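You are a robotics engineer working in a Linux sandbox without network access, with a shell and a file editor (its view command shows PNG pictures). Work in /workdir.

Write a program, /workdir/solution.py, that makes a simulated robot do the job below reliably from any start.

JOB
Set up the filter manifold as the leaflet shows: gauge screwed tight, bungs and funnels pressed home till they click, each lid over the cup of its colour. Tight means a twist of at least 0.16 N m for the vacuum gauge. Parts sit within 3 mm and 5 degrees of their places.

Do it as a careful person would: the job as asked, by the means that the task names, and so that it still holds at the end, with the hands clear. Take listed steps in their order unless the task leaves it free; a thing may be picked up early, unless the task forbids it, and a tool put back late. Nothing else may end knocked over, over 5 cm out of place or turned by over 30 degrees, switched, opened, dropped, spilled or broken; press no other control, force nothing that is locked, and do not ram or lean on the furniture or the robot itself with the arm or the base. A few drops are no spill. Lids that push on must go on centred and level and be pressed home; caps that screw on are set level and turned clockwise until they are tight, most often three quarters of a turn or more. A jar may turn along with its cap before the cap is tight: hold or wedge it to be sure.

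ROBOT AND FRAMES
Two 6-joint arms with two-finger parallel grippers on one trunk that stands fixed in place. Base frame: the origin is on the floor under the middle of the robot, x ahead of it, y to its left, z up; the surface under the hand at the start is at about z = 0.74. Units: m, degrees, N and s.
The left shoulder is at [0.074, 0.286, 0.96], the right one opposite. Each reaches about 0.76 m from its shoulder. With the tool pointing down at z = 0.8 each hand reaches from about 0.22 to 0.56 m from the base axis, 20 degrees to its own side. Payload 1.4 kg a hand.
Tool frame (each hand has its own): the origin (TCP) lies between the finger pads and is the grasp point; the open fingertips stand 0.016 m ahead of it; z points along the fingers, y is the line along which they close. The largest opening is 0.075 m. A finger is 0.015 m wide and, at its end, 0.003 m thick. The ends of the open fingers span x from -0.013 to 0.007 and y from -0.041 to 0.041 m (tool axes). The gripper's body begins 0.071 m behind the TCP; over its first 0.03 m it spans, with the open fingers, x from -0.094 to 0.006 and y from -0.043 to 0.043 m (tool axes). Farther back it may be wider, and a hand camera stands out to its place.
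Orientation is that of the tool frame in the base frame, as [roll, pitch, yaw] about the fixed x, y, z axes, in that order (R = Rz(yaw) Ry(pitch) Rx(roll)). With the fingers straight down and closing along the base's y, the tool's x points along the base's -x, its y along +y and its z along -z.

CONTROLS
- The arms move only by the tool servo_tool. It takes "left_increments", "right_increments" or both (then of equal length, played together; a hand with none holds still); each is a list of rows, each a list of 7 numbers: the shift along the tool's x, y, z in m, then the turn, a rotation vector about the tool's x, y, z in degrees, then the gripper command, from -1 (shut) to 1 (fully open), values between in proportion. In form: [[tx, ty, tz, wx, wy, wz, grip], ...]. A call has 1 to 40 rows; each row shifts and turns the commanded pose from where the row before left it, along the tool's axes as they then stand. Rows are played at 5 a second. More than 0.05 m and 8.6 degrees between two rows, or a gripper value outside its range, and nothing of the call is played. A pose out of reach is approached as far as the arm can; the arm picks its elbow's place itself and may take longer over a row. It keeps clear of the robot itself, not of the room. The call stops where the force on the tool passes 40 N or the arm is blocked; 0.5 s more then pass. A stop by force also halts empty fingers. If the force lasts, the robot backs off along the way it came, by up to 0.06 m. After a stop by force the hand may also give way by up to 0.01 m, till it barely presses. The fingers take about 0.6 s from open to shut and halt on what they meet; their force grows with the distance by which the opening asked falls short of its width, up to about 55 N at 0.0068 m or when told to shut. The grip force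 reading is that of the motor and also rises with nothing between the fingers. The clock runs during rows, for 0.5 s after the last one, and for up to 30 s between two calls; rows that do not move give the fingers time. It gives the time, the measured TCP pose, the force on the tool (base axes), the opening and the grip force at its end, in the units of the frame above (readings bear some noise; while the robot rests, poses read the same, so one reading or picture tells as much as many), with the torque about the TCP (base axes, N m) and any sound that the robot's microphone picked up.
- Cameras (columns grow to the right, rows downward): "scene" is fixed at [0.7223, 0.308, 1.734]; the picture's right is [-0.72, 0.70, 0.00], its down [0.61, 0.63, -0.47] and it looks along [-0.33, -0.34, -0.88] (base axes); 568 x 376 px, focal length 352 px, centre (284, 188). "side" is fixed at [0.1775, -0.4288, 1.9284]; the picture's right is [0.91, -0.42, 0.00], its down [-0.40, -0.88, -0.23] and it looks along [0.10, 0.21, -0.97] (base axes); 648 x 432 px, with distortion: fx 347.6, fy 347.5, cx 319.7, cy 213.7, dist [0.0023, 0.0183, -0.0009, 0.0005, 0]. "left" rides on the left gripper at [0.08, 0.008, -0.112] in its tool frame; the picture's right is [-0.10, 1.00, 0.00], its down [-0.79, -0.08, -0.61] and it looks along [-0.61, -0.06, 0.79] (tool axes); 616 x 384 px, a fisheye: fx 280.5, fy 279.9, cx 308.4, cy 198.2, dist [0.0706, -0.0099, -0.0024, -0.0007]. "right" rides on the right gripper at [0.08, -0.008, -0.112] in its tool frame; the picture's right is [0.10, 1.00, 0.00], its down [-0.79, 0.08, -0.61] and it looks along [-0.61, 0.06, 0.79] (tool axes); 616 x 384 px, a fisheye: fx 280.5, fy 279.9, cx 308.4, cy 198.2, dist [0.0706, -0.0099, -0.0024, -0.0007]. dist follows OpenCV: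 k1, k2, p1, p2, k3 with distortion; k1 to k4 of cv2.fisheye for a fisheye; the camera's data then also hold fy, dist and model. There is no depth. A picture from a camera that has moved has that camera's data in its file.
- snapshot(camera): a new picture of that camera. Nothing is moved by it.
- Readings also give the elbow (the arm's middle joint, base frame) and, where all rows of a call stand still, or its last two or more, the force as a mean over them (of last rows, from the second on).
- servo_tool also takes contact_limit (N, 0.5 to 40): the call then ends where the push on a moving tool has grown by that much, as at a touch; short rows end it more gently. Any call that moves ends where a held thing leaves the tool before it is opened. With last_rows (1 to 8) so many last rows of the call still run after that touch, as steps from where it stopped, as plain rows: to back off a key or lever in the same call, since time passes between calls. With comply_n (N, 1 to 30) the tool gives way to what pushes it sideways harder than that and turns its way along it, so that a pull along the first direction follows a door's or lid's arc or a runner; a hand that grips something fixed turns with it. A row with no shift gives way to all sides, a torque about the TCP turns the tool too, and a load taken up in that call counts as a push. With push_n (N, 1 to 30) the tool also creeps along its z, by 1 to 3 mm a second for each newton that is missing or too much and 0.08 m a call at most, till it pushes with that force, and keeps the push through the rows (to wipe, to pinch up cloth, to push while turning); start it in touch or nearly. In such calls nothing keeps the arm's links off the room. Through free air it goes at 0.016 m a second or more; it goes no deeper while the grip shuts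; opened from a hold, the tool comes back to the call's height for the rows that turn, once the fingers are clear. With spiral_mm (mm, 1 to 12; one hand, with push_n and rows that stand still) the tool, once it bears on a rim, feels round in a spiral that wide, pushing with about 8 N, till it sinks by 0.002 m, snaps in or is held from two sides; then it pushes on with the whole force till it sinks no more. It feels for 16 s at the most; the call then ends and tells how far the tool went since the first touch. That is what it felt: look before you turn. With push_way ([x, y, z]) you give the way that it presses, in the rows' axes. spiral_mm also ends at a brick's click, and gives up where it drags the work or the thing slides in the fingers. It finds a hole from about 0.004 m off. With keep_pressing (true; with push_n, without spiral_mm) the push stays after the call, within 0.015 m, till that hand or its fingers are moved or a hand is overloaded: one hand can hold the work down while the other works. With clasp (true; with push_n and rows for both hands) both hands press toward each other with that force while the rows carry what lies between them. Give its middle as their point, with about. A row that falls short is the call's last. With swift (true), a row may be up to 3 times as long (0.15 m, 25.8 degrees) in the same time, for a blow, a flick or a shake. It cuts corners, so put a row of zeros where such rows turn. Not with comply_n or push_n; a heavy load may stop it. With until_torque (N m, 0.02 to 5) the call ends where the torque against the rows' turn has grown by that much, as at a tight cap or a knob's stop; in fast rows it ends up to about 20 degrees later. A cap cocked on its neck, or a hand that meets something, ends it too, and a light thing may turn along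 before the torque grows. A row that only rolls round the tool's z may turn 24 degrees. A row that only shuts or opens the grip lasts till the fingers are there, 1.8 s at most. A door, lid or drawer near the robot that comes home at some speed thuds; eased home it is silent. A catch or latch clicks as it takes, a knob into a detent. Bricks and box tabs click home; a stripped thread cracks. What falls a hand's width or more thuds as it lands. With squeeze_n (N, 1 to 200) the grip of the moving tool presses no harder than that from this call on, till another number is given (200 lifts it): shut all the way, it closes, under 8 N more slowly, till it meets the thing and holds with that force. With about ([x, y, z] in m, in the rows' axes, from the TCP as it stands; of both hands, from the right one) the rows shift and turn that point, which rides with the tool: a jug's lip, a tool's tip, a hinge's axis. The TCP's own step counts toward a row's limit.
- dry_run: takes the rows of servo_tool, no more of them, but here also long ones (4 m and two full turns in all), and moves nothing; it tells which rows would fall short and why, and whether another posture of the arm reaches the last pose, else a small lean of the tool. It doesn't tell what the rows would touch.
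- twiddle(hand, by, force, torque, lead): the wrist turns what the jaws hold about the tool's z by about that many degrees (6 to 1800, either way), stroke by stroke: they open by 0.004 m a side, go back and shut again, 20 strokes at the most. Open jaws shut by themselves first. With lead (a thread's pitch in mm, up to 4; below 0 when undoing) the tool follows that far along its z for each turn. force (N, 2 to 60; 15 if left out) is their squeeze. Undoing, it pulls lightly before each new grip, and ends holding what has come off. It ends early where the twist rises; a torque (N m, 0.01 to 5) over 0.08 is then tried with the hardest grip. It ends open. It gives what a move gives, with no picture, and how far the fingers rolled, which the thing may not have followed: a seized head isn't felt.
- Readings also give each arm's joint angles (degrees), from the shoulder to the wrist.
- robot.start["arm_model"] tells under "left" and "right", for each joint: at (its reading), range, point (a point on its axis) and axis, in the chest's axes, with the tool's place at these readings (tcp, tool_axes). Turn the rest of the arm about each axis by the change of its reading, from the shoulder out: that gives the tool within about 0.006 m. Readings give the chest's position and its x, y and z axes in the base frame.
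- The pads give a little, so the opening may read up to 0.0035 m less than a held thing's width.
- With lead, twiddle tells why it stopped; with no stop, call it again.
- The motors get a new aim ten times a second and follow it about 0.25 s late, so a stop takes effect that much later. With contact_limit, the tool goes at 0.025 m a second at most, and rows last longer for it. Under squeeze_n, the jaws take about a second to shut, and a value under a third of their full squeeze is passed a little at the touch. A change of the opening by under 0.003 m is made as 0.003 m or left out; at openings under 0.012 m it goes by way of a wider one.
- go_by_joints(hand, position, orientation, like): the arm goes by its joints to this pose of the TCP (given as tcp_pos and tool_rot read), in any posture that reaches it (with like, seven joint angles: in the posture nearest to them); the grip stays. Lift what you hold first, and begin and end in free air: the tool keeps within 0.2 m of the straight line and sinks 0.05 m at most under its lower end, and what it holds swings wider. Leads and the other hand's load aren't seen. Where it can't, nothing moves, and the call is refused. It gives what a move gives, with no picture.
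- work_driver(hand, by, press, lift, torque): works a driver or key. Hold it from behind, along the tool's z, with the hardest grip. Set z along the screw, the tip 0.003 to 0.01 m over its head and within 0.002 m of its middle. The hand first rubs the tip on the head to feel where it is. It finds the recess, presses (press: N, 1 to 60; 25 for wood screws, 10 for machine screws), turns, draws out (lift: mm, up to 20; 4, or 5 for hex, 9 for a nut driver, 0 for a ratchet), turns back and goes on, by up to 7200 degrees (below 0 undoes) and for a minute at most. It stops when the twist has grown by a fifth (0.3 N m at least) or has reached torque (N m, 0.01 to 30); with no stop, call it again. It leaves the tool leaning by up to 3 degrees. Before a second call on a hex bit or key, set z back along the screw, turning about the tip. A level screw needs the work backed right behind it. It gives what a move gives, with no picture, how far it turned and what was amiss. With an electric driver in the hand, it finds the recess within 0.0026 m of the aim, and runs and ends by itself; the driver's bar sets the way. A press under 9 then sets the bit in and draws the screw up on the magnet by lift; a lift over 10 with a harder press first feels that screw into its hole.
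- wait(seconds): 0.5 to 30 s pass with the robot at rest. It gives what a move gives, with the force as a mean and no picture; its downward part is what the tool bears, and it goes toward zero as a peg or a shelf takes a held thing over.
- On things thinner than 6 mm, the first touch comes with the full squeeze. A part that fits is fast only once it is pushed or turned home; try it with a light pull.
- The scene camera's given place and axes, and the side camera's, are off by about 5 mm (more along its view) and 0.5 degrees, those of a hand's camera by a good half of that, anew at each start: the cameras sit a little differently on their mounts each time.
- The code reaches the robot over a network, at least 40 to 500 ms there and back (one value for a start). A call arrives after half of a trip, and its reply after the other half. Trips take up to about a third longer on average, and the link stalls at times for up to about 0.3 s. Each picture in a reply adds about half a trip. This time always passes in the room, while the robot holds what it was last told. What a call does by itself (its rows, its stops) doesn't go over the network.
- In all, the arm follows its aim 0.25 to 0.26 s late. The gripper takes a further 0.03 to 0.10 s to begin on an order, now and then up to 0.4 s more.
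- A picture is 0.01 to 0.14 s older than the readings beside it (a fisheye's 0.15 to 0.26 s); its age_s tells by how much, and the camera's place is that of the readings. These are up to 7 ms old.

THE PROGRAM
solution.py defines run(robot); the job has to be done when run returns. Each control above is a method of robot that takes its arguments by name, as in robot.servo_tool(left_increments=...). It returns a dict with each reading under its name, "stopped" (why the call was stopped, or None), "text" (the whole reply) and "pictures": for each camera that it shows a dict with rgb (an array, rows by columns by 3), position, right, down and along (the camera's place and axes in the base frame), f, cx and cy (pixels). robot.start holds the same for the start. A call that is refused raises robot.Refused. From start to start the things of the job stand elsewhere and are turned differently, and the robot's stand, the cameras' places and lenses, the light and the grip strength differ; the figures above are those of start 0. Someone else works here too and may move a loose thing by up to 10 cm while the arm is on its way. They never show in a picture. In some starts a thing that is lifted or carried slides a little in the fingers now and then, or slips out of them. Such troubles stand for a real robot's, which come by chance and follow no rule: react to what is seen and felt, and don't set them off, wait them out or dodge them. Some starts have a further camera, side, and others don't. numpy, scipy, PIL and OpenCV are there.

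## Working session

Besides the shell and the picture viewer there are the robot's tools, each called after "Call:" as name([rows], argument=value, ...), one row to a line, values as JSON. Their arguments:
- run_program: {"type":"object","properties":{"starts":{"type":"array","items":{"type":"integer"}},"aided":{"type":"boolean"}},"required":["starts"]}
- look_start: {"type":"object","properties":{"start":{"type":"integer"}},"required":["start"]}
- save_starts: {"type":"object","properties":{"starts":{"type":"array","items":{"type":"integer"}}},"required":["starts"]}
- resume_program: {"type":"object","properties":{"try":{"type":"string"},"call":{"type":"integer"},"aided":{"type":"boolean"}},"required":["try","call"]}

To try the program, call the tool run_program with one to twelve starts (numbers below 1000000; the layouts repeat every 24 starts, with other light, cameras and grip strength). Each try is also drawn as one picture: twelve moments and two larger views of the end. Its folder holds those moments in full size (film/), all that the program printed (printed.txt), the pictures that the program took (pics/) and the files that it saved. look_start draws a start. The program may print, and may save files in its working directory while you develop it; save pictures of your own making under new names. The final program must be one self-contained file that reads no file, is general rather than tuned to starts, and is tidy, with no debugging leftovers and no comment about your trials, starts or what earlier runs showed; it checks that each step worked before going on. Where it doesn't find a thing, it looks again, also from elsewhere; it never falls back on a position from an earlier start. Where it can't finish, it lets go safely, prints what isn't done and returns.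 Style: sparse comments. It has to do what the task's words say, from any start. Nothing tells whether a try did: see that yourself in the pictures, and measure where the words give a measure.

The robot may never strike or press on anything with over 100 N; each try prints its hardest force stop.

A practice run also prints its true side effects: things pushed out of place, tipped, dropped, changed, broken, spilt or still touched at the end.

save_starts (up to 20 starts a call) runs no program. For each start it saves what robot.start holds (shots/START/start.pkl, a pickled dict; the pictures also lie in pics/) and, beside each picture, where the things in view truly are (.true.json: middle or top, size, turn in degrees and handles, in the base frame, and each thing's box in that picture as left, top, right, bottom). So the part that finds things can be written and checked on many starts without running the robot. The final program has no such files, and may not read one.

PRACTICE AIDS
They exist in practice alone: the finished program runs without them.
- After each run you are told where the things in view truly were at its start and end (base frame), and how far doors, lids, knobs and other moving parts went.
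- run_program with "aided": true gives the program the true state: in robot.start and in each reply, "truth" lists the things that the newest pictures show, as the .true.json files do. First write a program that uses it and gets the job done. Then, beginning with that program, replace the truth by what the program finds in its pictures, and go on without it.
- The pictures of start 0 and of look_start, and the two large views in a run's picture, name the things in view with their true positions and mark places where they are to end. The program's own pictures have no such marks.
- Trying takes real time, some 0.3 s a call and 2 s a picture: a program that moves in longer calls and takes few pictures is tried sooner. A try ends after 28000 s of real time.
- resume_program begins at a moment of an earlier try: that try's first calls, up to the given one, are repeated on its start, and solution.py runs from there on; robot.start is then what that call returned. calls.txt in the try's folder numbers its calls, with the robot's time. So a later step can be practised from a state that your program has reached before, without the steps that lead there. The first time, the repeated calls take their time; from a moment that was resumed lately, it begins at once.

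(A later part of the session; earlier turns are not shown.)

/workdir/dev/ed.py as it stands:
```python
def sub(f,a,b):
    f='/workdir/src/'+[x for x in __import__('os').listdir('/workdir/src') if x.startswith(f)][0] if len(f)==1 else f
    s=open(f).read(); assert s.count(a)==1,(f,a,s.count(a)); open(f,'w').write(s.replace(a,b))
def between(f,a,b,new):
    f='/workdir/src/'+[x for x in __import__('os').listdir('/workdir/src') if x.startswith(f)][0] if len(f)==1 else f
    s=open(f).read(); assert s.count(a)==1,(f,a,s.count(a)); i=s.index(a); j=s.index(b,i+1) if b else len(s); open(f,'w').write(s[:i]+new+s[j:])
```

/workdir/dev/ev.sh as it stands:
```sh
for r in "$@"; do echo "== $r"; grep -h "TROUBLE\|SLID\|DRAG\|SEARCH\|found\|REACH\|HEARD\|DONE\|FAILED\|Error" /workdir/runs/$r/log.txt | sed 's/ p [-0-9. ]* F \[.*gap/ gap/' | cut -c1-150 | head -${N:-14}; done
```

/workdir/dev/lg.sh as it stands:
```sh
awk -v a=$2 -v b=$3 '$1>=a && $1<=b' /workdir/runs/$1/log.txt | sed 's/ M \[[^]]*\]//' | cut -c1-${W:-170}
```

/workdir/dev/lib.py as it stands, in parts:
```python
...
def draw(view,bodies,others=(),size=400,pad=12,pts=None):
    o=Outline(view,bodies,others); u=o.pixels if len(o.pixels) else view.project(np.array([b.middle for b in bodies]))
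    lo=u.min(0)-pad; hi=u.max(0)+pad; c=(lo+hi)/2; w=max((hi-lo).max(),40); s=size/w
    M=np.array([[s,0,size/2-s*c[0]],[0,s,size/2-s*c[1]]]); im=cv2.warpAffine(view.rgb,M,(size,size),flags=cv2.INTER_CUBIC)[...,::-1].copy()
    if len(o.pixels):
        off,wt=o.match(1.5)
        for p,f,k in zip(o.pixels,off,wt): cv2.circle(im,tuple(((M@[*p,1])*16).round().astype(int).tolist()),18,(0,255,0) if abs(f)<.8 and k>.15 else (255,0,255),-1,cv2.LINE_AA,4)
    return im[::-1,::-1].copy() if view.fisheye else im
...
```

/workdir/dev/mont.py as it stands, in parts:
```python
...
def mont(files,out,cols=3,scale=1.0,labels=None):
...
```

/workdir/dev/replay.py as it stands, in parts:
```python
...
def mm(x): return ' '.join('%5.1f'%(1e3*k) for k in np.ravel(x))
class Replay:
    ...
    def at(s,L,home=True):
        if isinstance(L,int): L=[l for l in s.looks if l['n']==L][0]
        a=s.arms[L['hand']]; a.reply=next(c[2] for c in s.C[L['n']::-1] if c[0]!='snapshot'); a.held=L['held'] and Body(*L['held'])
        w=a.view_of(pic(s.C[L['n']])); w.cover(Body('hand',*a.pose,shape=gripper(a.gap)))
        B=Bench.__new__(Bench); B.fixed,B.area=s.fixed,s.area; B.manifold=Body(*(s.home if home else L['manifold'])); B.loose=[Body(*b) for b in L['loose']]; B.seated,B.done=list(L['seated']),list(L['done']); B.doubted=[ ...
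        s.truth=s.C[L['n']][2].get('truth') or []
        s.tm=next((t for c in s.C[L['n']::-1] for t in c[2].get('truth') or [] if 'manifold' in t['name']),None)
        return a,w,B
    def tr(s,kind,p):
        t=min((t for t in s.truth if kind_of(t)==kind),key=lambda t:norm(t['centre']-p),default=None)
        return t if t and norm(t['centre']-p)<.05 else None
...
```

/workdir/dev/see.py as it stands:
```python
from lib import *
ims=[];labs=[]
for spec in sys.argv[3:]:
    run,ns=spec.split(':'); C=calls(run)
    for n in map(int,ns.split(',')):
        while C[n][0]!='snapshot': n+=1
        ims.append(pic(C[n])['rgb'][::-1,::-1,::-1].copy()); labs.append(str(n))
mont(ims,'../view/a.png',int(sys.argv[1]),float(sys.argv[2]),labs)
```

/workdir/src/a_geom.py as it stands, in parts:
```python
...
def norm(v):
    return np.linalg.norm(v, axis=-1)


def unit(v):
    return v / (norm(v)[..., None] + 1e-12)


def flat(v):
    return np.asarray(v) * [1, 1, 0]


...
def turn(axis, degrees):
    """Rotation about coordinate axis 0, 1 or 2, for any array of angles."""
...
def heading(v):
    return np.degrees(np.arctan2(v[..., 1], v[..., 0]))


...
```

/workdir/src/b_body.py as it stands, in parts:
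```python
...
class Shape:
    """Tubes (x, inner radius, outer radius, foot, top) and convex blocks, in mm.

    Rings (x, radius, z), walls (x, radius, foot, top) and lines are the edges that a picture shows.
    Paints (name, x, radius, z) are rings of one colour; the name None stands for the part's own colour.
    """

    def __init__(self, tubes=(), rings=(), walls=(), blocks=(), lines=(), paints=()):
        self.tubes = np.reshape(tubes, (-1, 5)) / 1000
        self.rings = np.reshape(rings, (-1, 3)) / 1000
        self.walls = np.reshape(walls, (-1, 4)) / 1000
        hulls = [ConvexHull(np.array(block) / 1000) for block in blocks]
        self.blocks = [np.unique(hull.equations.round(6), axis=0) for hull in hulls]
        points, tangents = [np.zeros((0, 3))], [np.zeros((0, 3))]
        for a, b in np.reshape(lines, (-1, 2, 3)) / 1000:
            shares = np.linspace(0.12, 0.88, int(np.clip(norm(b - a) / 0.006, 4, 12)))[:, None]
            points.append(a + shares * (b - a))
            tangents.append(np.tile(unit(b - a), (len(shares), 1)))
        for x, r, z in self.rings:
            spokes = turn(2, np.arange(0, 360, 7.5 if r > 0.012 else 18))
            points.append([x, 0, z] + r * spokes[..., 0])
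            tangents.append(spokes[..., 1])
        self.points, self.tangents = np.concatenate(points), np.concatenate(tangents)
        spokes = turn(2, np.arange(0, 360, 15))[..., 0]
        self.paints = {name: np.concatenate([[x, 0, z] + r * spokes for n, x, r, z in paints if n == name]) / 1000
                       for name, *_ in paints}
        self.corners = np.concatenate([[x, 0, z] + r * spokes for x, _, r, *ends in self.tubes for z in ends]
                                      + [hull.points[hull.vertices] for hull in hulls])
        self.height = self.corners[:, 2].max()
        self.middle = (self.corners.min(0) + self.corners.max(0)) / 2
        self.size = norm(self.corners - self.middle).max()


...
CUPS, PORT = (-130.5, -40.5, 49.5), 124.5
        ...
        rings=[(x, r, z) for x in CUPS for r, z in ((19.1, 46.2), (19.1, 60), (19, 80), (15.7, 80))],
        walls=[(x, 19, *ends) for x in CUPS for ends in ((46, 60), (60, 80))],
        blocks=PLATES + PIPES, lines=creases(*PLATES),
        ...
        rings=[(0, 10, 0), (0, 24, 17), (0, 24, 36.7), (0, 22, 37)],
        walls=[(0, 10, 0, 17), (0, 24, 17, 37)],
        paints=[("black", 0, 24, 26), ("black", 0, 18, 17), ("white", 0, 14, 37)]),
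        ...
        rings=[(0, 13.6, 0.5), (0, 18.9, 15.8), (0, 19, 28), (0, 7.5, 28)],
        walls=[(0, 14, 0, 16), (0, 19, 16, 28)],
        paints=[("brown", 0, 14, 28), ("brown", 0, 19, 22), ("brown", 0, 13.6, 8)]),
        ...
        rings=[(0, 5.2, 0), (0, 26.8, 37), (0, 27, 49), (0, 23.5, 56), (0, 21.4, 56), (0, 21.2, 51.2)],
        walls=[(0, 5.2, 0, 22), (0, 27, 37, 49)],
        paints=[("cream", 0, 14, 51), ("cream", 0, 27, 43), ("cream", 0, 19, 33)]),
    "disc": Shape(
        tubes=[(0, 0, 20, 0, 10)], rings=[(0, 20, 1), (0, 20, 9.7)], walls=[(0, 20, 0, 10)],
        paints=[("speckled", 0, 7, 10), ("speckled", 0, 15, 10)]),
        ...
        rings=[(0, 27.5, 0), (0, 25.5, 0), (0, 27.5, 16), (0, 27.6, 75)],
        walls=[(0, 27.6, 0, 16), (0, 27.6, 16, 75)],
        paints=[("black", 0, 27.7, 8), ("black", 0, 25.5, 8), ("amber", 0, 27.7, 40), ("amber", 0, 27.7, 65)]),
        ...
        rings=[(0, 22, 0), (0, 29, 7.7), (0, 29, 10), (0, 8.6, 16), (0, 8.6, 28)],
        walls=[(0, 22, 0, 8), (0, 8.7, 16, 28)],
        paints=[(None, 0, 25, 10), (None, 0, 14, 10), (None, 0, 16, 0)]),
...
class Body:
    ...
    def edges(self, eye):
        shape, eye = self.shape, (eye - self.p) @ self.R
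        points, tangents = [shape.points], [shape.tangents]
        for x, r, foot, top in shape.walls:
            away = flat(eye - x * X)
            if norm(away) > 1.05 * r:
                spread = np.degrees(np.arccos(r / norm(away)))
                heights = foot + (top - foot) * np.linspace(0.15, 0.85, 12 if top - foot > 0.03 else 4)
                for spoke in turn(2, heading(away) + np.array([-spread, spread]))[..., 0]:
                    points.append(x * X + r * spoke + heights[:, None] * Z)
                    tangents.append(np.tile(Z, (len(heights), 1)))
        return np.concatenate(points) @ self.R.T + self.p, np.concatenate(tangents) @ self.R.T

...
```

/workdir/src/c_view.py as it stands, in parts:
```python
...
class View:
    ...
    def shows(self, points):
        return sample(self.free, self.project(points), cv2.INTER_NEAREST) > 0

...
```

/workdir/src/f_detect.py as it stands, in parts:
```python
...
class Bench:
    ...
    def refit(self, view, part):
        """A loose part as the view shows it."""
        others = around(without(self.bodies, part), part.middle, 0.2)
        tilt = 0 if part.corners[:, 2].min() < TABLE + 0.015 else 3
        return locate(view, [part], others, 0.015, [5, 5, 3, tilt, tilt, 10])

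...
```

Call:
run_program(starts=[1,12,22,2,4,5,6,7], aided=true)

```text
start 1: the program ran to its end; ended at 1040 s after 608 calls; force stops 0; side effects: none; picture: runs/025_start1/film.png
truly, at the start (base frame, m): vacuum manifold middle [0.49, -0.191, 0.78], turned -90.0 degrees; filter support middle [0.324, -0.236, 0.768], turned -166.0 degrees; porous disc middle [0.374, -0.373, 0.745], turned 171.0 degrees; red funnel lid middle [0.276, -0.14, 0.754], turned -156.0 degrees; filter support middle [0.458, -0.655, 0.768], turned -56.0 degrees; porous disc middle [0.661, -0.641, 0.745], turned 174.0 degrees; green funnel lid middle [0.603, -0.061, 0.754], turned 147.0 degrees; filter support middle [0.315, -0.537, 0.768], turned -75.0 degrees; porous disc middle [0.608, -0.296, 0.745], turned 96.0 degrees; blue funnel lid middle [0.66, 0.237, 0.754], turned -94.0 degrees; rubber bung middle [0.278, -0.022, 0.754], turned -76.0 degrees; filter funnel middle [0.62, 0.082, 0.768], turned 26.0 degrees; rubber bung middle [0.438, 0.173, 0.754], turned -119.0 degrees; filter funnel middle [0.367, -0.126, 0.768], turned -94.0 degrees; rubber bung middle [0.34, 0.07, 0.754], turned -100.0 degrees; filter funnel middle [0.434, 0.086, 0.768], turned -113.0 degrees
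truly, at the end (base frame, m): vacuum manifold middle [0.49, -0.191, 0.78], turned -90.0 degrees; filter support middle [0.49, -0.24, 0.836], turned -171.0 degrees; red funnel lid middle [0.49, -0.06, 0.938], turned 156.0 degrees; filter support middle [0.49, -0.06, 0.836], turned 3.0 degrees; porous disc middle [0.49, -0.24, 0.864], turned -176.0 degrees; green funnel lid middle [0.49, -0.15, 0.938], turned 159.0 degrees; filter support middle [0.49, -0.151, 0.836], turned -14.0 degrees; porous disc middle [0.49, -0.06, 0.864], turned 68.0 degrees; blue funnel lid middle [0.49, -0.239, 0.938], turned -165.0 degrees; rubber bung middle [0.49, -0.24, 0.818], turned -112.0 degrees; filter funnel middle [0.49, -0.06, 0.894], turned -170.0 degrees; rubber bung middle [0.49, -0.06, 0.818], turned -131.0 degrees; filter funnel middle [0.49, -0.24, 0.894], turned -168.0 degrees; rubber bung middle [0.49, -0.15, 0.818], turned -134.0 degrees; filter funnel middle [0.49, -0.151, 0.894], turned 168.0 degrees; vacuum gauge middle [0.49, -0.315, 0.816], turned -175.0 degrees

start 12: the program ran to its end; ended at 3053 s after 826 calls; force stops 0; side effects: none; picture: runs/025_start12/film.png
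truly, at the start (base frame, m): vacuum manifold middle [0.54, -0.141, 0.78], turned -90.0 degrees; filter support middle [0.498, -0.478, 0.768], turned -117.0 degrees; porous disc middle [0.407, -0.166, 0.745], turned 113.0 degrees; red funnel lid middle [0.349, -0.018, 0.754], turned 28.0 degrees; filter support middle [0.575, -0.596, 0.768], turned 34.0 degrees; porous disc middle [0.496, -0.576, 0.745], turned -108.0 degrees; green funnel lid middle [0.331, 0.09, 0.754], turned 7.0 degrees; filter support middle [0.792, -0.478, 0.768], turned 92.0 degrees; porous disc middle [0.775, -0.406, 0.745], turned -63.0 degrees; blue funnel lid middle [0.59, 0.155, 0.754], turned 26.0 degrees; rubber bung middle [0.637, -0.138, 0.754], turned -114.0 degrees; filter funnel middle [0.688, 0.17, 0.768], turned 10.0 degrees; rubber bung middle [0.421, 0.083, 0.754], turned 56.0 degrees; filter funnel middle [0.562, 0.274, 0.768], turned -126.0 degrees; rubber bung middle [0.398, 0.174, 0.754], turned -74.0 degrees; filter funnel middle [0.373, 0.249, 0.768], turned -12.0 degrees
truly, at the end (base frame, m): vacuum manifold middle [0.54, -0.141, 0.78], turned -90.0 degrees; filter support middle [0.54, -0.19, 0.836], turned -80.0 degrees; porous disc middle [0.407, -0.166, 0.745], turned 113.0 degrees; red funnel lid middle [0.349, -0.018, 0.754], turned 28.0 degrees; filter support middle [0.519, -0.638, 0.768], turned -139.0 degrees; porous disc middle [0.37, -0.11, 0.745], turned -132.0 degrees; green funnel lid middle [0.331, 0.09, 0.754], turned 7.0 degrees; filter support middle [0.812, -0.515, 0.759], turned -154.0 degrees; porous disc middle [0.775, -0.406, 0.745], turned -63.0 degrees; blue funnel lid middle [0.59, 0.155, 0.754], turned 26.0 degrees; rubber bung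 middle [0.54, -0.01, 0.818], turned -78.0 degrees; filter funnel middle [0.688, 0.17, 0.768], turned 10.0 degrees; rubber bung middle [0.54, -0.1, 0.818], turned 33.0 degrees; filter funnel middle [0.562, 0.274, 0.768], turned -126.0 degrees; rubber bung middle [0.54, -0.19, 0.818], turned -123.0 degrees; filter funnel middle [0.373, 0.249, 0.768], turned -12.0 degrees
Gave up: a support is out of reach. Not done: support over the red cup, support over the green cup, disc over the red cup, disc over the green cup, disc over the blue cup, funnel over the red cup, funnel over the green cup, funnel over the blue cup, lid over the red cup, lid over the green cup, lid over the blue cup.

start 22: the program ran to its end; ended at 857 s after 541 calls; force stops 0; side effects: none; picture: runs/025_start22/film.png
truly, at the start (base frame, m): vacuum manifold middle [0.49, -0.291, 0.78], turned -90.0 degrees; filter support middle [0.278, -0.381, 0.768], turned 127.0 degrees; porous disc middle [0.731, -0.606, 0.745], turned 77.0 degrees; red funnel lid middle [0.284, 0.179, 0.754], turned -178.0 degrees; filter support middle [0.597, -0.573, 0.758], turned 87.0 degrees; porous disc middle [0.611, -0.418, 0.745], turned 167.0 degrees; green funnel lid middle [0.436, 0.032, 0.754], turned 14.0 degrees; filter support middle [0.291, -0.473, 0.768], turned 164.0 degrees; porous disc middle [0.35, -0.658, 0.745], turned -27.0 degrees; blue funnel lid middle [0.298, -0.113, 0.754], turned -77.0 degrees; rubber bung middle [0.609, -0.252, 0.754], turned 91.0 degrees; filter funnel middle [0.322, 0.093, 0.768], turned 3.0 degrees; rubber bung middle [0.304, -0.246, 0.754], turned 155.0 degrees; filter funnel middle [0.386, -0.112, 0.768], turned 91.0 degrees; rubber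 bung middle [0.388, 0.165, 0.754], turned 175.0 degrees; filter funnel middle [0.639, 0.0, 0.768], turned 5.0 degrees
truly, at the end (base frame, m): vacuum manifold middle [0.49, -0.291, 0.78], turned -90.0 degrees; filter support middle [0.49, -0.25, 0.836], turned -172.0 degrees; porous disc middle [0.66, -0.573, 0.745], turned 77.0 degrees; red funnel lid middle [0.284, 0.179, 0.754], turned -178.0 degrees; filter support middle [0.49, -0.16, 0.836], turned 153.0 degrees; porous disc middle [0.49, -0.16, 0.864], turned 144.0 degrees; green funnel lid middle [0.436, 0.032, 0.754], turned 14.0 degrees; filter support middle [0.49, -0.34, 0.836], turned -160.0 degrees; porous disc middle [0.49, -0.25, 0.864], turned 22.0 degrees; blue funnel lid middle [0.298, -0.113, 0.754], turned -77.0 degrees; rubber bung middle [0.49, -0.16, 0.818], turned 102.0 degrees; filter funnel middle [0.322, 0.093, 0.768], turned 3.0 degrees; rubber bung middle [0.49, -0.25, 0.818], turned 155.0 degrees; filter funnel middle [0.386, -0.112, 0.768], turned 91.0 degrees; rubber bung middle [0.49, -0.34, 0.818], turned 128.0 degrees; filter funnel middle [0.639, 0.0, 0.768], turned 5.0 degrees
Gave up: a disc is not where it was. Not done: disc over the blue cup, funnel over the red cup, funnel over the green cup, funnel over the blue cup, lid over the red cup, lid over the green cup, lid over the blue cup.

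start 2: the program ran to its end; ended at 447 s after 275 calls; force stops 0; side effects: none; picture: runs/025_start2/film.png
truly, at the start (base frame, m): vacuum manifold middle [0.395, -0.132, 0.78], turned -88.0 degrees; filter support middle [0.409, -0.373, 0.768], turned -50.0 degrees; porous disc middle [0.529, -0.152, 0.745], turned 49.0 degrees; red funnel lid middle [0.278, -0.133, 0.754], turned 78.0 degrees; filter support middle [0.37, -0.589, 0.768], turned 36.0 degrees; porous disc middle [0.294, -0.461, 0.745], turned 14.0 degrees; green funnel lid middle [0.567, 0.236, 0.754], turned 164.0 degrees; filter support middle [0.597, -0.431, 0.768], turned 68.0 degrees; porous disc middle [0.515, -0.295, 0.745], turned -76.0 degrees; blue funnel lid middle [0.346, 0.257, 0.754], turned -166.0 degrees; rubber bung middle [0.176, 0.078, 0.754], turned -158.0 degrees; filter funnel middle [0.448, 0.146, 0.768], turned -73.0 degrees; rubber bung middle [0.361, 0.13, 0.754], turned 32.0 degrees; filter funnel middle [0.261, 0.163, 0.768], turned -12.0 degrees; rubber bung middle [0.271, 0.057, 0.754], turned 18.0 degrees; filter funnel middle [0.441, 0.254, 0.768], turned -68.0 degrees
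truly, at the end (base frame, m): vacuum manifold middle [0.395, -0.132, 0.78], turned -88.0 degrees; filter support middle [0.409, -0.373, 0.768], turned -50.0 degrees; porous disc middle [0.529, -0.152, 0.745], turned 49.0 degrees; red funnel lid middle [0.278, -0.133, 0.754], turned 78.0 degrees; filter support middle [0.37, -0.589, 0.768], turned 36.0 degrees; porous disc middle [0.294, -0.461, 0.745], turned 14.0 degrees; green funnel lid middle [0.567, 0.236, 0.754], turned 164.0 degrees; filter support middle [0.597, -0.431, 0.768], turned 68.0 degrees; porous disc middle [0.515, -0.295, 0.745], turned -76.0 degrees; blue funnel lid middle [0.346, 0.257, 0.754], turned -166.0 degrees; rubber bung middle [0.176, 0.078, 0.754], turned -158.0 degrees; filter funnel middle [0.448, 0.146, 0.768], turned -73.0 degrees; rubber bung middle [0.361, 0.13, 0.754], turned 32.0 degrees; filter funnel middle [0.261, 0.163, 0.768], turned -12.0 degrees; rubber bung middle [0.271, 0.057, 0.754], turned 18.0 degrees; filter funnel middle [0.441, 0.254, 0.768], turned -68.0 degrees
Gave up: a bung is not where it was. Not done: bung over the red cup, bung over the green cup, bung over the blue cup, support over the red cup, support over the green cup, support over the blue cup, disc over the red cup, disc over the green cup, disc over the blue cup, funnel over the red cup, funnel over the green cup, funnel over the blue cup, lid over the red cup, lid over the green cup, lid over the blue cup.

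start 4: the program ran to its end; ended at 985 s after 589 calls; force stops 0; side effects: none; picture: runs/025_start4/film.png
truly, at the start (base frame, m): vacuum manifold middle [0.423, -0.244, 0.78], turned -90.0 degrees; filter support middle [0.34, -0.582, 0.768], turned 6.0 degrees; porous disc middle [0.358, -0.49, 0.745], turned 51.0 degrees; red funnel lid middle [0.23, 0.15, 0.754], turned 69.0 degrees; filter support middle [0.464, -0.637, 0.759], turned -50.0 degrees; porous disc middle [0.563, -0.427, 0.745], turned -173.0 degrees; green funnel lid middle [0.238, -0.107, 0.754], turned -145.0 degrees; filter support middle [0.637, -0.638, 0.768], turned -60.0 degrees; porous disc middle [0.568, -0.508, 0.745], turned -108.0 degrees; blue funnel lid middle [0.411, 0.078, 0.754], turned 35.0 degrees; rubber bung middle [0.581, 0.116, 0.754], turned -78.0 degrees; filter funnel middle [0.28, -0.283, 0.768], turned 55.0 degrees; rubber bung middle [0.407, 0.18, 0.754], turned -47.0 degrees; filter funnel middle [0.251, 0.052, 0.768], turned -104.0 degrees; rubber bung middle [0.335, 0.205, 0.754], turned -26.0 degrees; filter funnel middle [0.554, -0.194, 0.768], turned -97.0 degrees
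truly, at the end (base frame, m): vacuum manifold middle [0.422, -0.245, 0.78], turned -90.0 degrees; filter support middle [0.423, -0.204, 0.836], turned 65.0 degrees; porous disc middle [0.422, -0.295, 0.864], turned 87.0 degrees; red funnel lid middle [0.423, -0.114, 0.938], turned -75.0 degrees; filter support middle [0.423, -0.114, 0.836], turned 50.0 degrees; porous disc middle [0.423, -0.204, 0.864], turned -161.0 degrees; green funnel lid middle [0.422, -0.204, 0.938], turned 143.0 degrees; filter support middle [0.422, -0.294, 0.836], turned -35.0 degrees; porous disc middle [0.423, -0.114, 0.864], turned -60.0 degrees; blue funnel lid middle [0.422, -0.294, 0.938], turned -14.0 degrees; rubber bung middle [0.423, -0.114, 0.818], turned -102.0 degrees; filter funnel middle [0.423, -0.204, 0.894], turned -154.0 degrees; rubber bung middle [0.423, -0.204, 0.818], turned -85.0 degrees; filter funnel middle [0.422, -0.294, 0.894], turned -180.0 degrees; rubber bung middle [0.422, -0.294, 0.818], turned -86.0 degrees; filter funnel middle [0.423, -0.114, 0.894], turned -143.0 degrees

start 5: the program ran to its end; ended at 4602 s after 1439 calls; force stops 0; side effects: none; picture: runs/025_start5/film.png
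truly, at the start (base frame, m): vacuum manifold middle [0.362, -0.206, 0.78], turned 121.0 degrees; filter support middle [0.442, -0.491, 0.768], turned -34.0 degrees; porous disc middle [0.584, -0.264, 0.745], turned -29.0 degrees; red funnel lid middle [0.395, 0.064, 0.754], turned 79.0 degrees; filter support middle [0.738, -0.486, 0.768], turned -38.0 degrees; porous disc middle [0.602, -0.347, 0.745], turned 67.0 degrees; green funnel lid middle [0.629, 0.215, 0.754], turned 54.0 degrees; filter support middle [0.568, -0.685, 0.768], turned 143.0 degrees; porous disc middle [0.446, -0.576, 0.745], turned -84.0 degrees; blue funnel lid middle [0.48, 0.149, 0.754], turned 98.0 degrees; rubber bung middle [0.47, 0.319, 0.754], turned -31.0 degrees; filter funnel middle [0.594, -0.171, 0.768], turned 117.0 degrees; rubber bung middle [0.301, 0.151, 0.754], turned -26.0 degrees; filter funnel middle [0.571, -0.041, 0.768], turned -82.0 degrees; rubber bung middle [0.537, 0.065, 0.754], turned 70.0 degrees; filter funnel middle [0.736, 0.148, 0.768], turned -168.0 degrees
truly, at the end (base frame, m): vacuum manifold middle [0.363, -0.206, 0.78], turned 121.0 degrees; filter support middle [0.43, -0.318, 0.836], turned -9.0 degrees; porous disc middle [0.43, -0.318, 0.864], turned -18.0 degrees; red funnel lid middle [0.395, 0.064, 0.754], turned 79.0 degrees; filter support middle [0.338, -0.164, 0.836], turned 88.0 degrees; porous disc middle [0.338, -0.164, 0.864], turned -15.0 degrees; green funnel lid middle [0.629, 0.215, 0.754], turned 54.0 degrees; filter support middle [0.384, -0.241, 0.836], turned -157.0 degrees; porous disc middle [0.384, -0.24, 0.864], turned -35.0 degrees; blue funnel lid middle [0.48, 0.149, 0.754], turned 98.0 degrees; rubber bung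 middle [0.384, -0.241, 0.818], turned -91.0 degrees; filter funnel middle [0.43, -0.318, 0.894], turned -129.0 degrees; rubber bung middle [0.431, -0.318, 0.818], turned -147.0 degrees; filter funnel middle [0.338, -0.164, 0.894], turned 179.0 degrees; rubber bung middle [0.337, -0.164, 0.818], turned 34.0 degrees; filter funnel middle [0.736, 0.148, 0.768], turned -168.0 degrees
Gave up: a funnel was not found. Not done: funnel over the green cup, lid over the red cup, lid over the green cup, lid over the blue cup.

start 6: the program ran to its end; ended at 1092 s after 735 calls; force stops 0; side effects: none; picture: runs/025_start6/film.png
truly, at the start (base frame, m): vacuum manifold middle [0.49, -0.141, 0.78], turned -90.0 degrees; filter support middle [0.293, -0.39, 0.768], turned -119.0 degrees; porous disc middle [0.336, -0.305, 0.745], turned -139.0 degrees; red funnel lid middle [0.324, -0.07, 0.754], turned -177.0 degrees; filter support middle [0.68, -0.487, 0.768], turned -68.0 degrees; porous disc middle [0.616, -0.202, 0.745], turned 153.0 degrees; green funnel lid middle [0.417, 0.188, 0.754], turned -76.0 degrees; filter support middle [0.593, -0.652, 0.768], turned -99.0 degrees; porous disc middle [0.399, -0.512, 0.745], turned -66.0 degrees; blue funnel lid middle [0.547, 0.319, 0.754], turned 35.0 degrees; rubber bung middle [0.642, 0.362, 0.754], turned 108.0 degrees; filter funnel middle [0.605, -0.117, 0.768], turned 26.0 degrees; rubber bung middle [0.351, 0.07, 0.754], turned -121.0 degrees; filter funnel middle [0.315, 0.178, 0.768], turned 71.0 degrees; rubber bung middle [0.413, 0.297, 0.754], turned -19.0 degrees; filter funnel middle [0.671, 0.174, 0.768], turned 126.0 degrees
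truly, at the end (base frame, m): vacuum manifold middle [0.49, -0.141, 0.78], turned -90.0 degrees; filter support middle [0.49, -0.191, 0.836], turned -60.0 degrees; porous disc middle [0.49, -0.1, 0.864], turned -115.0 degrees; red funnel lid middle [0.49, -0.011, 0.938], turned 171.0 degrees; filter support middle [0.49, -0.01, 0.836], turned -22.0 degrees; porous disc middle [0.491, -0.01, 0.864], turned -173.0 degrees; green funnel lid middle [0.49, -0.1, 0.938], turned -100.0 degrees; filter support middle [0.49, -0.1, 0.836], turned 123.0 degrees; porous disc middle [0.49, -0.19, 0.864], turned -18.0 degrees; blue funnel lid middle [0.49, -0.19, 0.938], turned -13.0 degrees; rubber bung middle [0.49, -0.01, 0.818], turned 62.0 degrees; filter funnel middle [0.49, -0.01, 0.894], turned -91.0 degrees; rubber bung middle [0.49, -0.1, 0.818], turned -120.0 degrees; filter funnel middle [0.49, -0.191, 0.894], turned -84.0 degrees; rubber bung middle [0.49, -0.19, 0.818], turned -64.0 degrees; filter funnel middle [0.49, -0.1, 0.894], turned 165.0 degrees

start 7: the program ran to its end; ended at 1003 s after 650 calls; force stops 0; side effects: none; picture: runs/025_start7/film.png
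truly, at the start (base frame, m): vacuum manifold middle [0.49, -0.191, 0.78], turned -90.0 degrees; filter support middle [0.319, -0.321, 0.768], turned 87.0 degrees; porous disc middle [0.598, -0.289, 0.745], turned -73.0 degrees; red funnel lid middle [0.298, -0.027, 0.754], turned 57.0 degrees; filter support middle [0.349, -0.474, 0.768], turned -128.0 degrees; porous disc middle [0.42, -0.577, 0.745], turned 65.0 degrees; green funnel lid middle [0.414, 0.053, 0.754], turned 43.0 degrees; filter support middle [0.554, -0.634, 0.768], turned 3.0 degrees; porous disc middle [0.404, -0.661, 0.745], turned 79.0 degrees; blue funnel lid middle [0.329, 0.231, 0.754], turned 124.0 degrees; rubber bung middle [0.413, 0.159, 0.754], turned 54.0 degrees; filter funnel middle [0.628, -0.179, 0.768], turned -3.0 degrees; rubber bung middle [0.286, -0.173, 0.754], turned 177.0 degrees; filter funnel middle [0.627, 0.178, 0.768], turned -136.0 degrees; rubber bung middle [0.485, 0.189, 0.754], turned -13.0 degrees; filter funnel middle [0.308, 0.079, 0.768], turned 178.0 degrees
truly, at the end (base frame, m): vacuum manifold middle [0.491, -0.191, 0.78], turned -90.0 degrees; filter support middle [0.491, -0.241, 0.836], turned 99.0 degrees; porous disc middle [0.491, -0.061, 0.864], turned -99.0 degrees; red funnel lid middle [0.49, -0.061, 0.938], turned 21.0 degrees; filter support middle [0.491, -0.151, 0.836], turned -92.0 degrees; porous disc middle [0.49, -0.241, 0.864], turned 113.0 degrees; green funnel lid middle [0.49, -0.151, 0.938], turned 20.0 degrees; filter support middle [0.491, -0.061, 0.836], turned 62.0 degrees; porous disc middle [0.491, -0.15, 0.864], turned 153.0 degrees; blue funnel lid middle [0.491, -0.24, 0.938], turned 76.0 degrees; rubber bung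 middle [0.491, -0.151, 0.818], turned 30.0 degrees; filter funnel middle [0.491, -0.151, 0.894], turned 73.0 degrees; rubber bung middle [0.491, -0.241, 0.818], turned -123.0 degrees; filter funnel middle [0.491, -0.061, 0.894], turned -169.0 degrees; rubber bung middle [0.49, -0.061, 0.818], turned -33.0 degrees; filter funnel middle [0.491, -0.241, 0.894], turned 132.0 degrees
```

```bash
cd /workdir/runs && N=13 sh ../dev/ev.sh 025* | sed 's/ gap.*//' | cut -c1-110
```

```text
== 025_start1
35 49   REACH s the arm can: row 5 (row 5: the arm can't take that pose from this posture; short by 0.011 m an
219 420   SLID -1.6 -0.1 -2.2 turn 0.3
354 617 DRAG  disc at 660.7 -650.7 745.0 tilt 0 -43.2 25.2 -0.0
511 880 TROUBLE no free way for the arm
513 884 TROUBLE no free way for the arm
608 1040 DONE cpu 87 []
== 025_start12
223 407   SLID 2.3 -0.3 -2.9 turn 5.6
281 499 TROUBLE the fingers missed a support
285 510 TROUBLE a support is not where it was
287 514 SEARCH {('support', None): 1}
291 520  found  support at 809.9 -514.3 759.5 tilt 58 {}
295 536 TROUBLE a support is not where it was
297 539 SEARCH {('support', None): 1}
301 544  found  support at 516.6 -639.0 768.0 tilt 180 {}
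332 602 TROUBLE a support is out of reach
334 621 SEARCH {('support', None): 1}
342 644  found  support at 493.7 -593.5 768.0 tilt 0 {}
344 663 TROUBLE a support is not where it was
346 666 SEARCH {('support', None): 1}
== 025_start2
122 251 TROUBLE a bung is not where it was
124 254 SEARCH {('bung', None): 1}
128 259  found  bung at 173.7 80.4 754.0 tilt 0 {}
136 268 TROUBLE a bung is not where it was
138 272 SEARCH {('bung', None): 1}
142 277  found  bung at 172.7 80.1 754.0 tilt 0 {}
149 285 TROUBLE a bung is not where it was
151 288 SEARCH {('bung', None): 1}
155 294  found  bung at 172.8 80.1 754.0 tilt 0 {}
162 302 TROUBLE a bung is not where it was
164 305 SEARCH {('bung', None): 1}
168 310  found  bung at 173.2 81.3 754.0 tilt 0 {}
174 317 TROUBLE a bung is not where it was
== 025_start22
266 467   SLID 0.5 0.0 -0.5 turn 2.9
352 588 DRAG  disc at 730.4 -607.5 745.0 tilt 0 -42.9 19.7 0.0
364 612 DRAG  disc at 689.5 -587.2 745.0 tilt 0 -45.5 20.8 -0.0
383 645 TROUBLE a disc is not where it was
385 649 SEARCH {('disc', None): 1}
389 654  found  disc at 661.5 -574.6 745.0 tilt 0 {}
396 662 TROUBLE a disc is not where it was
398 666 SEARCH {('disc', None): 1}
402 671  found  disc at 661.5 -575.2 745.0 tilt 0 {}
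410 681 TROUBLE a disc is not where it was
412 685 SEARCH {('disc', None): 1}
416 690  found  disc at 662.3 -573.4 745.0 tilt 0 {}
423 699 TROUBLE a disc is not where it was
== 025_start4
35 48   REACH s the arm can: row 5 (row 5: the arm can't take that pose from this posture; short by 0.033 m an
159 333 TROUBLE a bung is not where it was
161 337 SEARCH {('bung', None): 1}
166 348  found  bung at 355.6 102.1 754.0 tilt 0 {}
179 375   SLID -4.2 0.5 1.6 turn 0.4
227 449   SLID 6.4 -0.3 2.8 turn 0.9
239 462   SLID -2.4 0.2 0.4 turn 2.1
246 471   SLID -0.8 -0.1 3.2 turn 4.9
455 786   SLID 1.8 0.0 2.5 turn 1.6
457 788   SLID 0.8 -0.1 -2.0 turn 0.8
531 900   SLID 0.2 -0.0 9.3 turn 0.3
589 985 DONE cpu 80 []
== 025_start5
51 107 TROUBLE a gauge is not where it was
53 112 SEARCH {('gauge', None): 1, ('funnel', None): 1}
96 215  found  gauge at 349.3 -443.6 758.5 tilt 0 {('funnel', None): 1}
122 260 SEARCH {('funnel', None): 1}
171 381  found {('funnel', None): 1}
337 743 TROUBLE the fingers missed a support
339 748 SEARCH {('funnel', None): 1}
382 849  found {('funnel', None): 1}
398 880 TROUBLE the fingers missed a support
414 909 TROUBLE the fingers missed a support
418 917 TROUBLE a support is not where it was
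420 922 SEARCH {('support', None): 1, ('funnel', None): 1}
463 1034  found  support at 766.9 -458.7 759.5 tilt 58 {('funnel', None): 1}
== 025_start6
292 495   SLID -10.3 0.2 0.1 turn 9.6
329 533   SLID -7.9 -0.4 -2.0 turn 2.4
339 545 TROUBLE a support is not at its place
341 548 SEARCH {('support', None): 1}
345 552  found  support at 381.8 -232.4 759.5 tilt 58 {}
347 560 TROUBLE something nearby has moved
363 579   SLID 3.8 -0.1 6.7 turn 0.2
371 589 TROUBLE a support would not go in
399 630   SLID 2.2 -0.1 -5.1 turn 0.5
532 802 SEARCH {('funnel', None): 1}
536 809  found  funnel at 248.4 -185.1 767.7 tilt 90 {}
549 834   SLID 0.9 0.6 -5.4 turn 0.8
735 1092 DONE cpu 99 []
== 025_start7
103 181   SLID -5.1 0.5 4.0 turn 0.4
227 417   SLID -1.5 -0.3 2.4 turn 0.6
487 779   SLID -0.2 -0.3 -2.2 turn 1.7
500 795   REACH s far as the arm can: row 2 (row 2: joint 4 at its end (1 is at the shoulder); short by 0.0 m 
650 1003 DONE cpu 131 []
```

```bash
cd /workdir && (sh dev/lg.sh 025_start2 118 137;  sh dev/lg.sh 025_start22 376 397; sh dev/lg.sh 025_start12 262 296; sh dev/lg.sh 025_start5 322 338;  sh dev/lg.sh 025_start5 382 419) | grep -v "withdraw" | cut -c1-180; cd dev; python see.py 3 0.8 025_start2:122 025_start22:383 025_start12:278,285 025_start5:51,334
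```

```text
119 248   refit bung -1.0 1.2 1.1 q 0.81
122 251   refit bung 0.1 0.2 0.1 q 0.23
122 251 TROUBLE a bung is not where it was p 177.0 79.9 776.5 F [1.4, 2.4, -0.6] gap 51.9 
124 254 SEARCH {('bung', None): 1}
128 259  found  bung at 173.7 80.4 754.0 tilt 0 {}
128 259 CARRY right  bung at 173.7 80.4 754.0 tilt 0 pitch 24 roll 58 cost 1.2 -> ('bung', 2) pitch 24 roll -29 cost 0.1 grip (38, 18.5, 11, 0, 0) cpu 46
130 263   refit bung -1.6 -0.7 1.1 q 0.97
133 266   refit bung 0.6 0.5 1.1 q 0.84
136 268   refit bung 0.0 0.2 -0.3 q 0.24
136 268 TROUBLE a bung is not where it was p 177.4 80.5 776.6 F [1.4, 1.8, 0.5] gap 51.9 
376 638   refit disc 7.5 -7.0 -1.3 q 0.63
378 640   refit disc 0.2 -0.2 -0.9 q 0.68
383 645   refit disc 0.0 0.0 0.0 q 0.00
383 645 TROUBLE a disc is not where it was p 653.3 -575.3 756.0 F [4.4, -3.2, 1.6] gap 53.7 
385 649 SEARCH {('disc', None): 1}
389 654  found  disc at 661.5 -574.6 745.0 tilt 0 {}
389 654 CARRY right  disc at 661.5 -574.6 745.0 tilt 0 pitch 48 roll -21 cost 2.5 -> ('disc', 2) pitch 48 roll -5 cost 0.8 grip (40, 1.5, 12, 0, 0) cpu 78
391 657   refit disc 0.9 3.2 -2.3 q 0.60
393 660   refit disc -0.6 -0.2 0.2 q 0.68
396 662   refit disc 0.0 0.0 0.0 q 0.00
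396 662 TROUBLE a disc is not where it was p 652.5 -571.7 757.7 F [-2.9, 1.7, 1.8] gap 53.7 
263 464   press 10 p 531.9 -191.7 840.3 F [-1.2, 0.0, 11.3] gap 35.9  above -1.3
264 465   press 18 p 531.3 -192.4 837.6 F [-4.9, -0.5, 19.5] gap 35.9 snap above -4.0
266 470 CARRY right  support at 785.6 -478.6 768.0 tilt 0 pitch 66 roll 44 cost 3.7 ->  support at 412.0 -76.0 759.5 tilt 58 pitch 13 roll -10 cost 1.2 grip (54, 37, 12, 
268 480   refit support 0.3 2.7 0.2 q 0.62
270 482   refit support 3.3 -2.3 -0.4 q 0.69
277 490   settle 7 left -1.0 -1.0 -1.8
278 490   refit support 0.5 -1.4 2.0 q 0.55
281 499 TROUBLE the fingers missed a support p 780.3 -475.3 794.4 F [-2.3, 1.0, -0.1] gap 68.1 
283 502 CARRY right  support at 789.8 -479.6 768.0 tilt 0 pitch 66 roll 44 cost 3.9 -> ('support', 0) pitch 66 roll 36 cost 3.4 grip (54, 37, 19, 40, 2.9166666666666665) 
285 510   refit support -2.6 -10.9 1.8 q 0.20
285 510 TROUBLE a support is not where it was p 747.3 -503.6 848.8 F [5.2, -1.5, -2.3] gap 68.1 
287 514 SEARCH {('support', None): 1}
291 520  found  support at 809.9 -514.3 759.5 tilt 58 {}
291 520 CARRY right  support at 569.7 -596.6 768.0 tilt 0 pitch 30 roll 5 cost 0.2 -> ('support', 0) pitch 30 roll -4 cost 0.2 grip (54, 35, 7, 0, 0) cpu 69
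293 533   refit support -1.0 -0.8 -0.5 q 0.63
295 536   refit support -4.5 -12.2 3.0 q 0.08
295 536 TROUBLE a support is not where it was p 563.6 -595.8 817.4 F [2.2, -1.1, 0.8] gap 68.1 
322 717 CARRY right  support at 740.5 -482.9 768.0 tilt 0 pitch 60 roll 14 cost 2.6 -> ('support', 0) pitch 60 roll -1 cost 0.7 grip (54, 35, 7, 0, 0) cpu 101
324 724   refit support -0.7 2.6 -0.2 q 0.73
326 727   refit support 9.4 -6.4 9.7 q 0.73
334 737   refit support -3.1 0.1 -7.4 q 0.62
337 743 TROUBLE the fingers missed a support p 743.1 -482.8 793.0 F [4.4, -1.3, -2.6] gap 68.3 
382 849  found {('funnel', None): 1}
382 849 CARRY right  support at 746.1 -486.6 768.0 tilt 0 pitch 60 roll 13 cost 1.6 -> ('support', 0) pitch 60 roll -1 cost 0.7 grip (54, 35, 7, 0, 0) cpu 132
385 860   refit support -5.5 6.7 3.3 q 0.63
387 864   refit support 2.4 0.3 11.4 q 0.76
394 874   settle 7 left 3.4 0.7 6.5
395 874   refit support -6.6 5.2 -0.4 q 0.69
398 880 TROUBLE the fingers missed a support p 741.2 -475.7 805.5 F [-5.2, 0.1, 0.4] gap 67.7 
400 884 CARRY right  support at 736.4 -474.5 768.0 tilt 0 pitch 48 roll 31 cost 2.0 -> ('support', 0) pitch 48 roll 19 cost 1.9 grip (54, 37, 19, 24, 2.3833333333333333) 
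402 889   refit support 2.5 2.1 2.2 q 0.70
405 893   refit support -1.0 0.6 0.9 q 0.64
411 901   refit support 0.0 -1.0 2.3 q 0.58
414 909 TROUBLE the fingers missed a support p 728.5 -466.6 798.0 F [-5.4, 0.4, 1.6] gap 67.7 
416 913 CARRY right  support at 738.0 -472.7 768.0 tilt 0 pitch 54 roll 39 cost 1.8 -> ('support', 0) pitch 54 roll 20 cost 1.8 grip (54, 37, 12, 24, 1.8) cpu 139
418 917   refit support 7.8 -9.8 9.7 q 0.08
418 917 TROUBLE a support is not where it was p 711.7 -480.6 857.1 F [6.1, -1.3, -0.1] gap 67.7 
```

View /workdir/view/a.png

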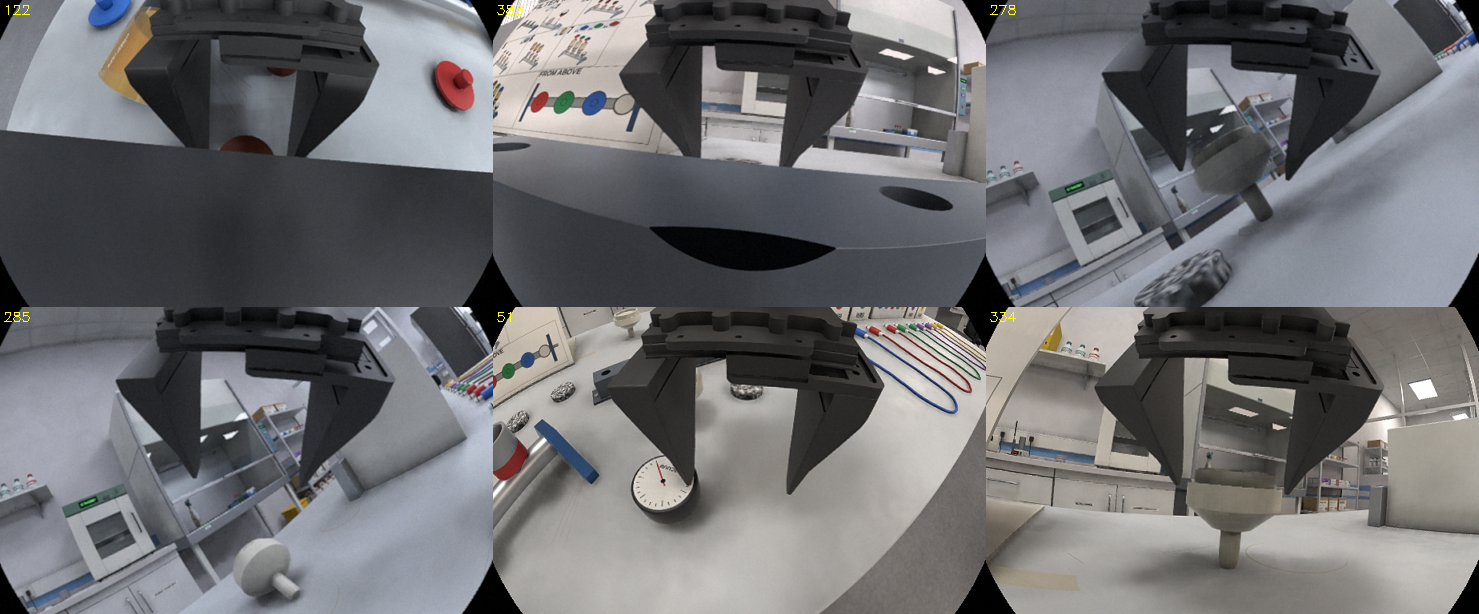

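```bash
cd /workdir && cat > dev/x4.py <<'E'
from ed import *
sub('b','''Rings (x, radius, z), walls (x, radius, foot, top) and lines are the edges that a picture shows.''','''Rings (x, radius, z), walls (x, then radius and z at each end) and lines are the edges that a picture shows.''')
sub('b','np.reshape(walls, (-1, 4))','np.reshape(walls, (-1, 5))')
sub('b','walls=[(x, 19, *ends) for x in CUPS for ends in ((46, 60), (60, 80))]','walls=[(x, 19, foot, 19, top) for x in CUPS for foot, top in ((46, 60), (60, 80))]')
sub('b','walls=[(0, 10, 0, 17), (0, 24, 17, 37)]','walls=[(0, 10, 0, 10, 17), (0, 24, 17, 24, 37)]')
sub('b','walls=[(0, 14, 0, 16), (0, 19, 16, 28)]','walls=[(0, 14, 0, 14, 16), (0, 19, 16, 19, 28)]')
sub('b','walls=[(0, 5.2, 0, 22), (0, 27, 37, 49)]','walls=[(0, 5.2, 0, 5.2, 22), (0, 6, 22.5, 26.8, 37), (0, 27, 37, 27, 49), (0, 23.5, 49, 23.5, 56)]')
sub('b','walls=[(0, 20, 0, 10)]','walls=[(0, 20, 0, 20, 10)]')
sub('b','walls=[(0, 27.6, 0, 16), (0, 27.6, 16, 75)]','walls=[(0, 27.6, 0, 27.6, 16), (0, 27.6, 16, 27.6, 75)]')
sub('b','walls=[(0, 22, 0, 8), (0, 8.7, 16, 28)]','walls=[(0, 22, 0, 22, 8), (0, 8.7, 16, 8.7, 28)]')
between('b','        for x, r, foot, top in shape.walls:','        return np.concatenate(points) @ self.R.T','''        for x, lower, foot, upper, top in shape.walls:
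            away, flare = flat(eye - x * X), (upper - lower) / (top - foot)
            grazing = (lower + flare * (eye[2] - foot)) / norm(away)
            if abs(grazing) < 0.95:
                count = int(np.clip(np.hypot(top - foot, upper - lower) / 0.0025, 4, 12))
                rises = (top - foot) * np.linspace(0.15, 0.85, count)[:, None]
                for spoke in turn(2, heading(away) + np.degrees(np.arccos(grazing)) * np.array([-1, 1]))[..., 0]:
                    points.append([x, 0, foot] + lower * spoke + rises * (Z + flare * spoke))
                    tangents.append(np.tile(unit(Z + flare * spoke), (count, 1)))
''')
E
cd dev && python x4.py && cat > p6.py <<'E'
from replay import *
ims=[];labs=[]
for spec in sys.argv[1:]:
    run,ns=spec.split(':'); r=Replay(run)
    for n in map(int,ns.split(',')):
        a,w,B=r.at(n,home=False); p,R=a.pose
        b=min(B.loose,key=lambda b:norm(b.middle-p)+(b.kind!='support')); s=B.refit(w,b); t=r.tr(b.kind,b.middle)
        print(run,n,mm(s.middle),'q %.2f'%s.quality,'true',t and mm(t['centre']),'flange in tool',mm((s.p+.043*s.axis-p)@R),[round(c[2][a.hand+'_finger_gap']*1e3) for c in r.C[n+1:n+3] if c[0]!='snapshot'])
        ims.append(draw(w,[s])); labs.append(str(n))
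mont(ims,'../view/a.png',4,.9,labs)
E
python p6.py 025_start12:268,270,278 025_start5:324,326,334,385,387,395,402,405,411
```

```text
025_start12 268 785.9 -476.0 768.1 q 0.59 true 792.0 -478.0 768.0 flange in tool  67.7   0.6  46.0 [68]
025_start12 270 784.8 -475.7 767.6 q 0.63 true 792.0 -478.0 768.0 flange in tool  22.9  -1.9  26.5 [68, 68]
025_start12 278 786.8 -478.0 769.4 q 0.53 true 792.0 -478.0 768.0 flange in tool  -0.7   1.2   9.4 [0, 0]
025_start5 324 739.8 -480.3 767.8 q 0.74 true 738.0 -486.0 768.0 flange in tool  67.7   0.9  42.5 [68]
025_start5 326 748.7 -486.8 777.7 q 0.61 true 738.0 -486.0 768.0 flange in tool  10.8   0.8  25.4 [68, 68]
025_start5 334 751.5 -489.5 760.5 q 0.54 true 738.0 -486.0 768.0 flange in tool  15.1  -0.5  19.7 [44, 44]
025_start5 385 740.4 -479.8 771.4 q 0.58 true 735.0 -481.0 768.0 flange in tool  68.4   4.8  30.3 [68]
025_start5 387 743.8 -477.7 779.4 q 0.65 true 735.0 -481.0 768.0 flange in tool  14.0   3.4  19.7 [68, 68]
025_start5 395 736.0 -474.1 767.6 q 0.65 true 735.0 -481.0 768.0 flange in tool  23.1  -2.3   6.9 [43, 43]
025_start5 402 738.9 -472.4 770.2 q 0.68 true 736.0 -478.0 768.0 flange in tool  43.1   7.3  66.4 [68, 68]
025_start5 405 737.9 -471.7 768.9 q 0.62 true 736.0 -478.0 768.0 flange in tool  14.7   1.6  32.5 [68, 68]
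025_start5 411 736.8 -471.7 770.4 q 0.53 true 736.0 -478.0 768.0 flange in tool  -2.5   1.1  14.2 [0, 0]
```

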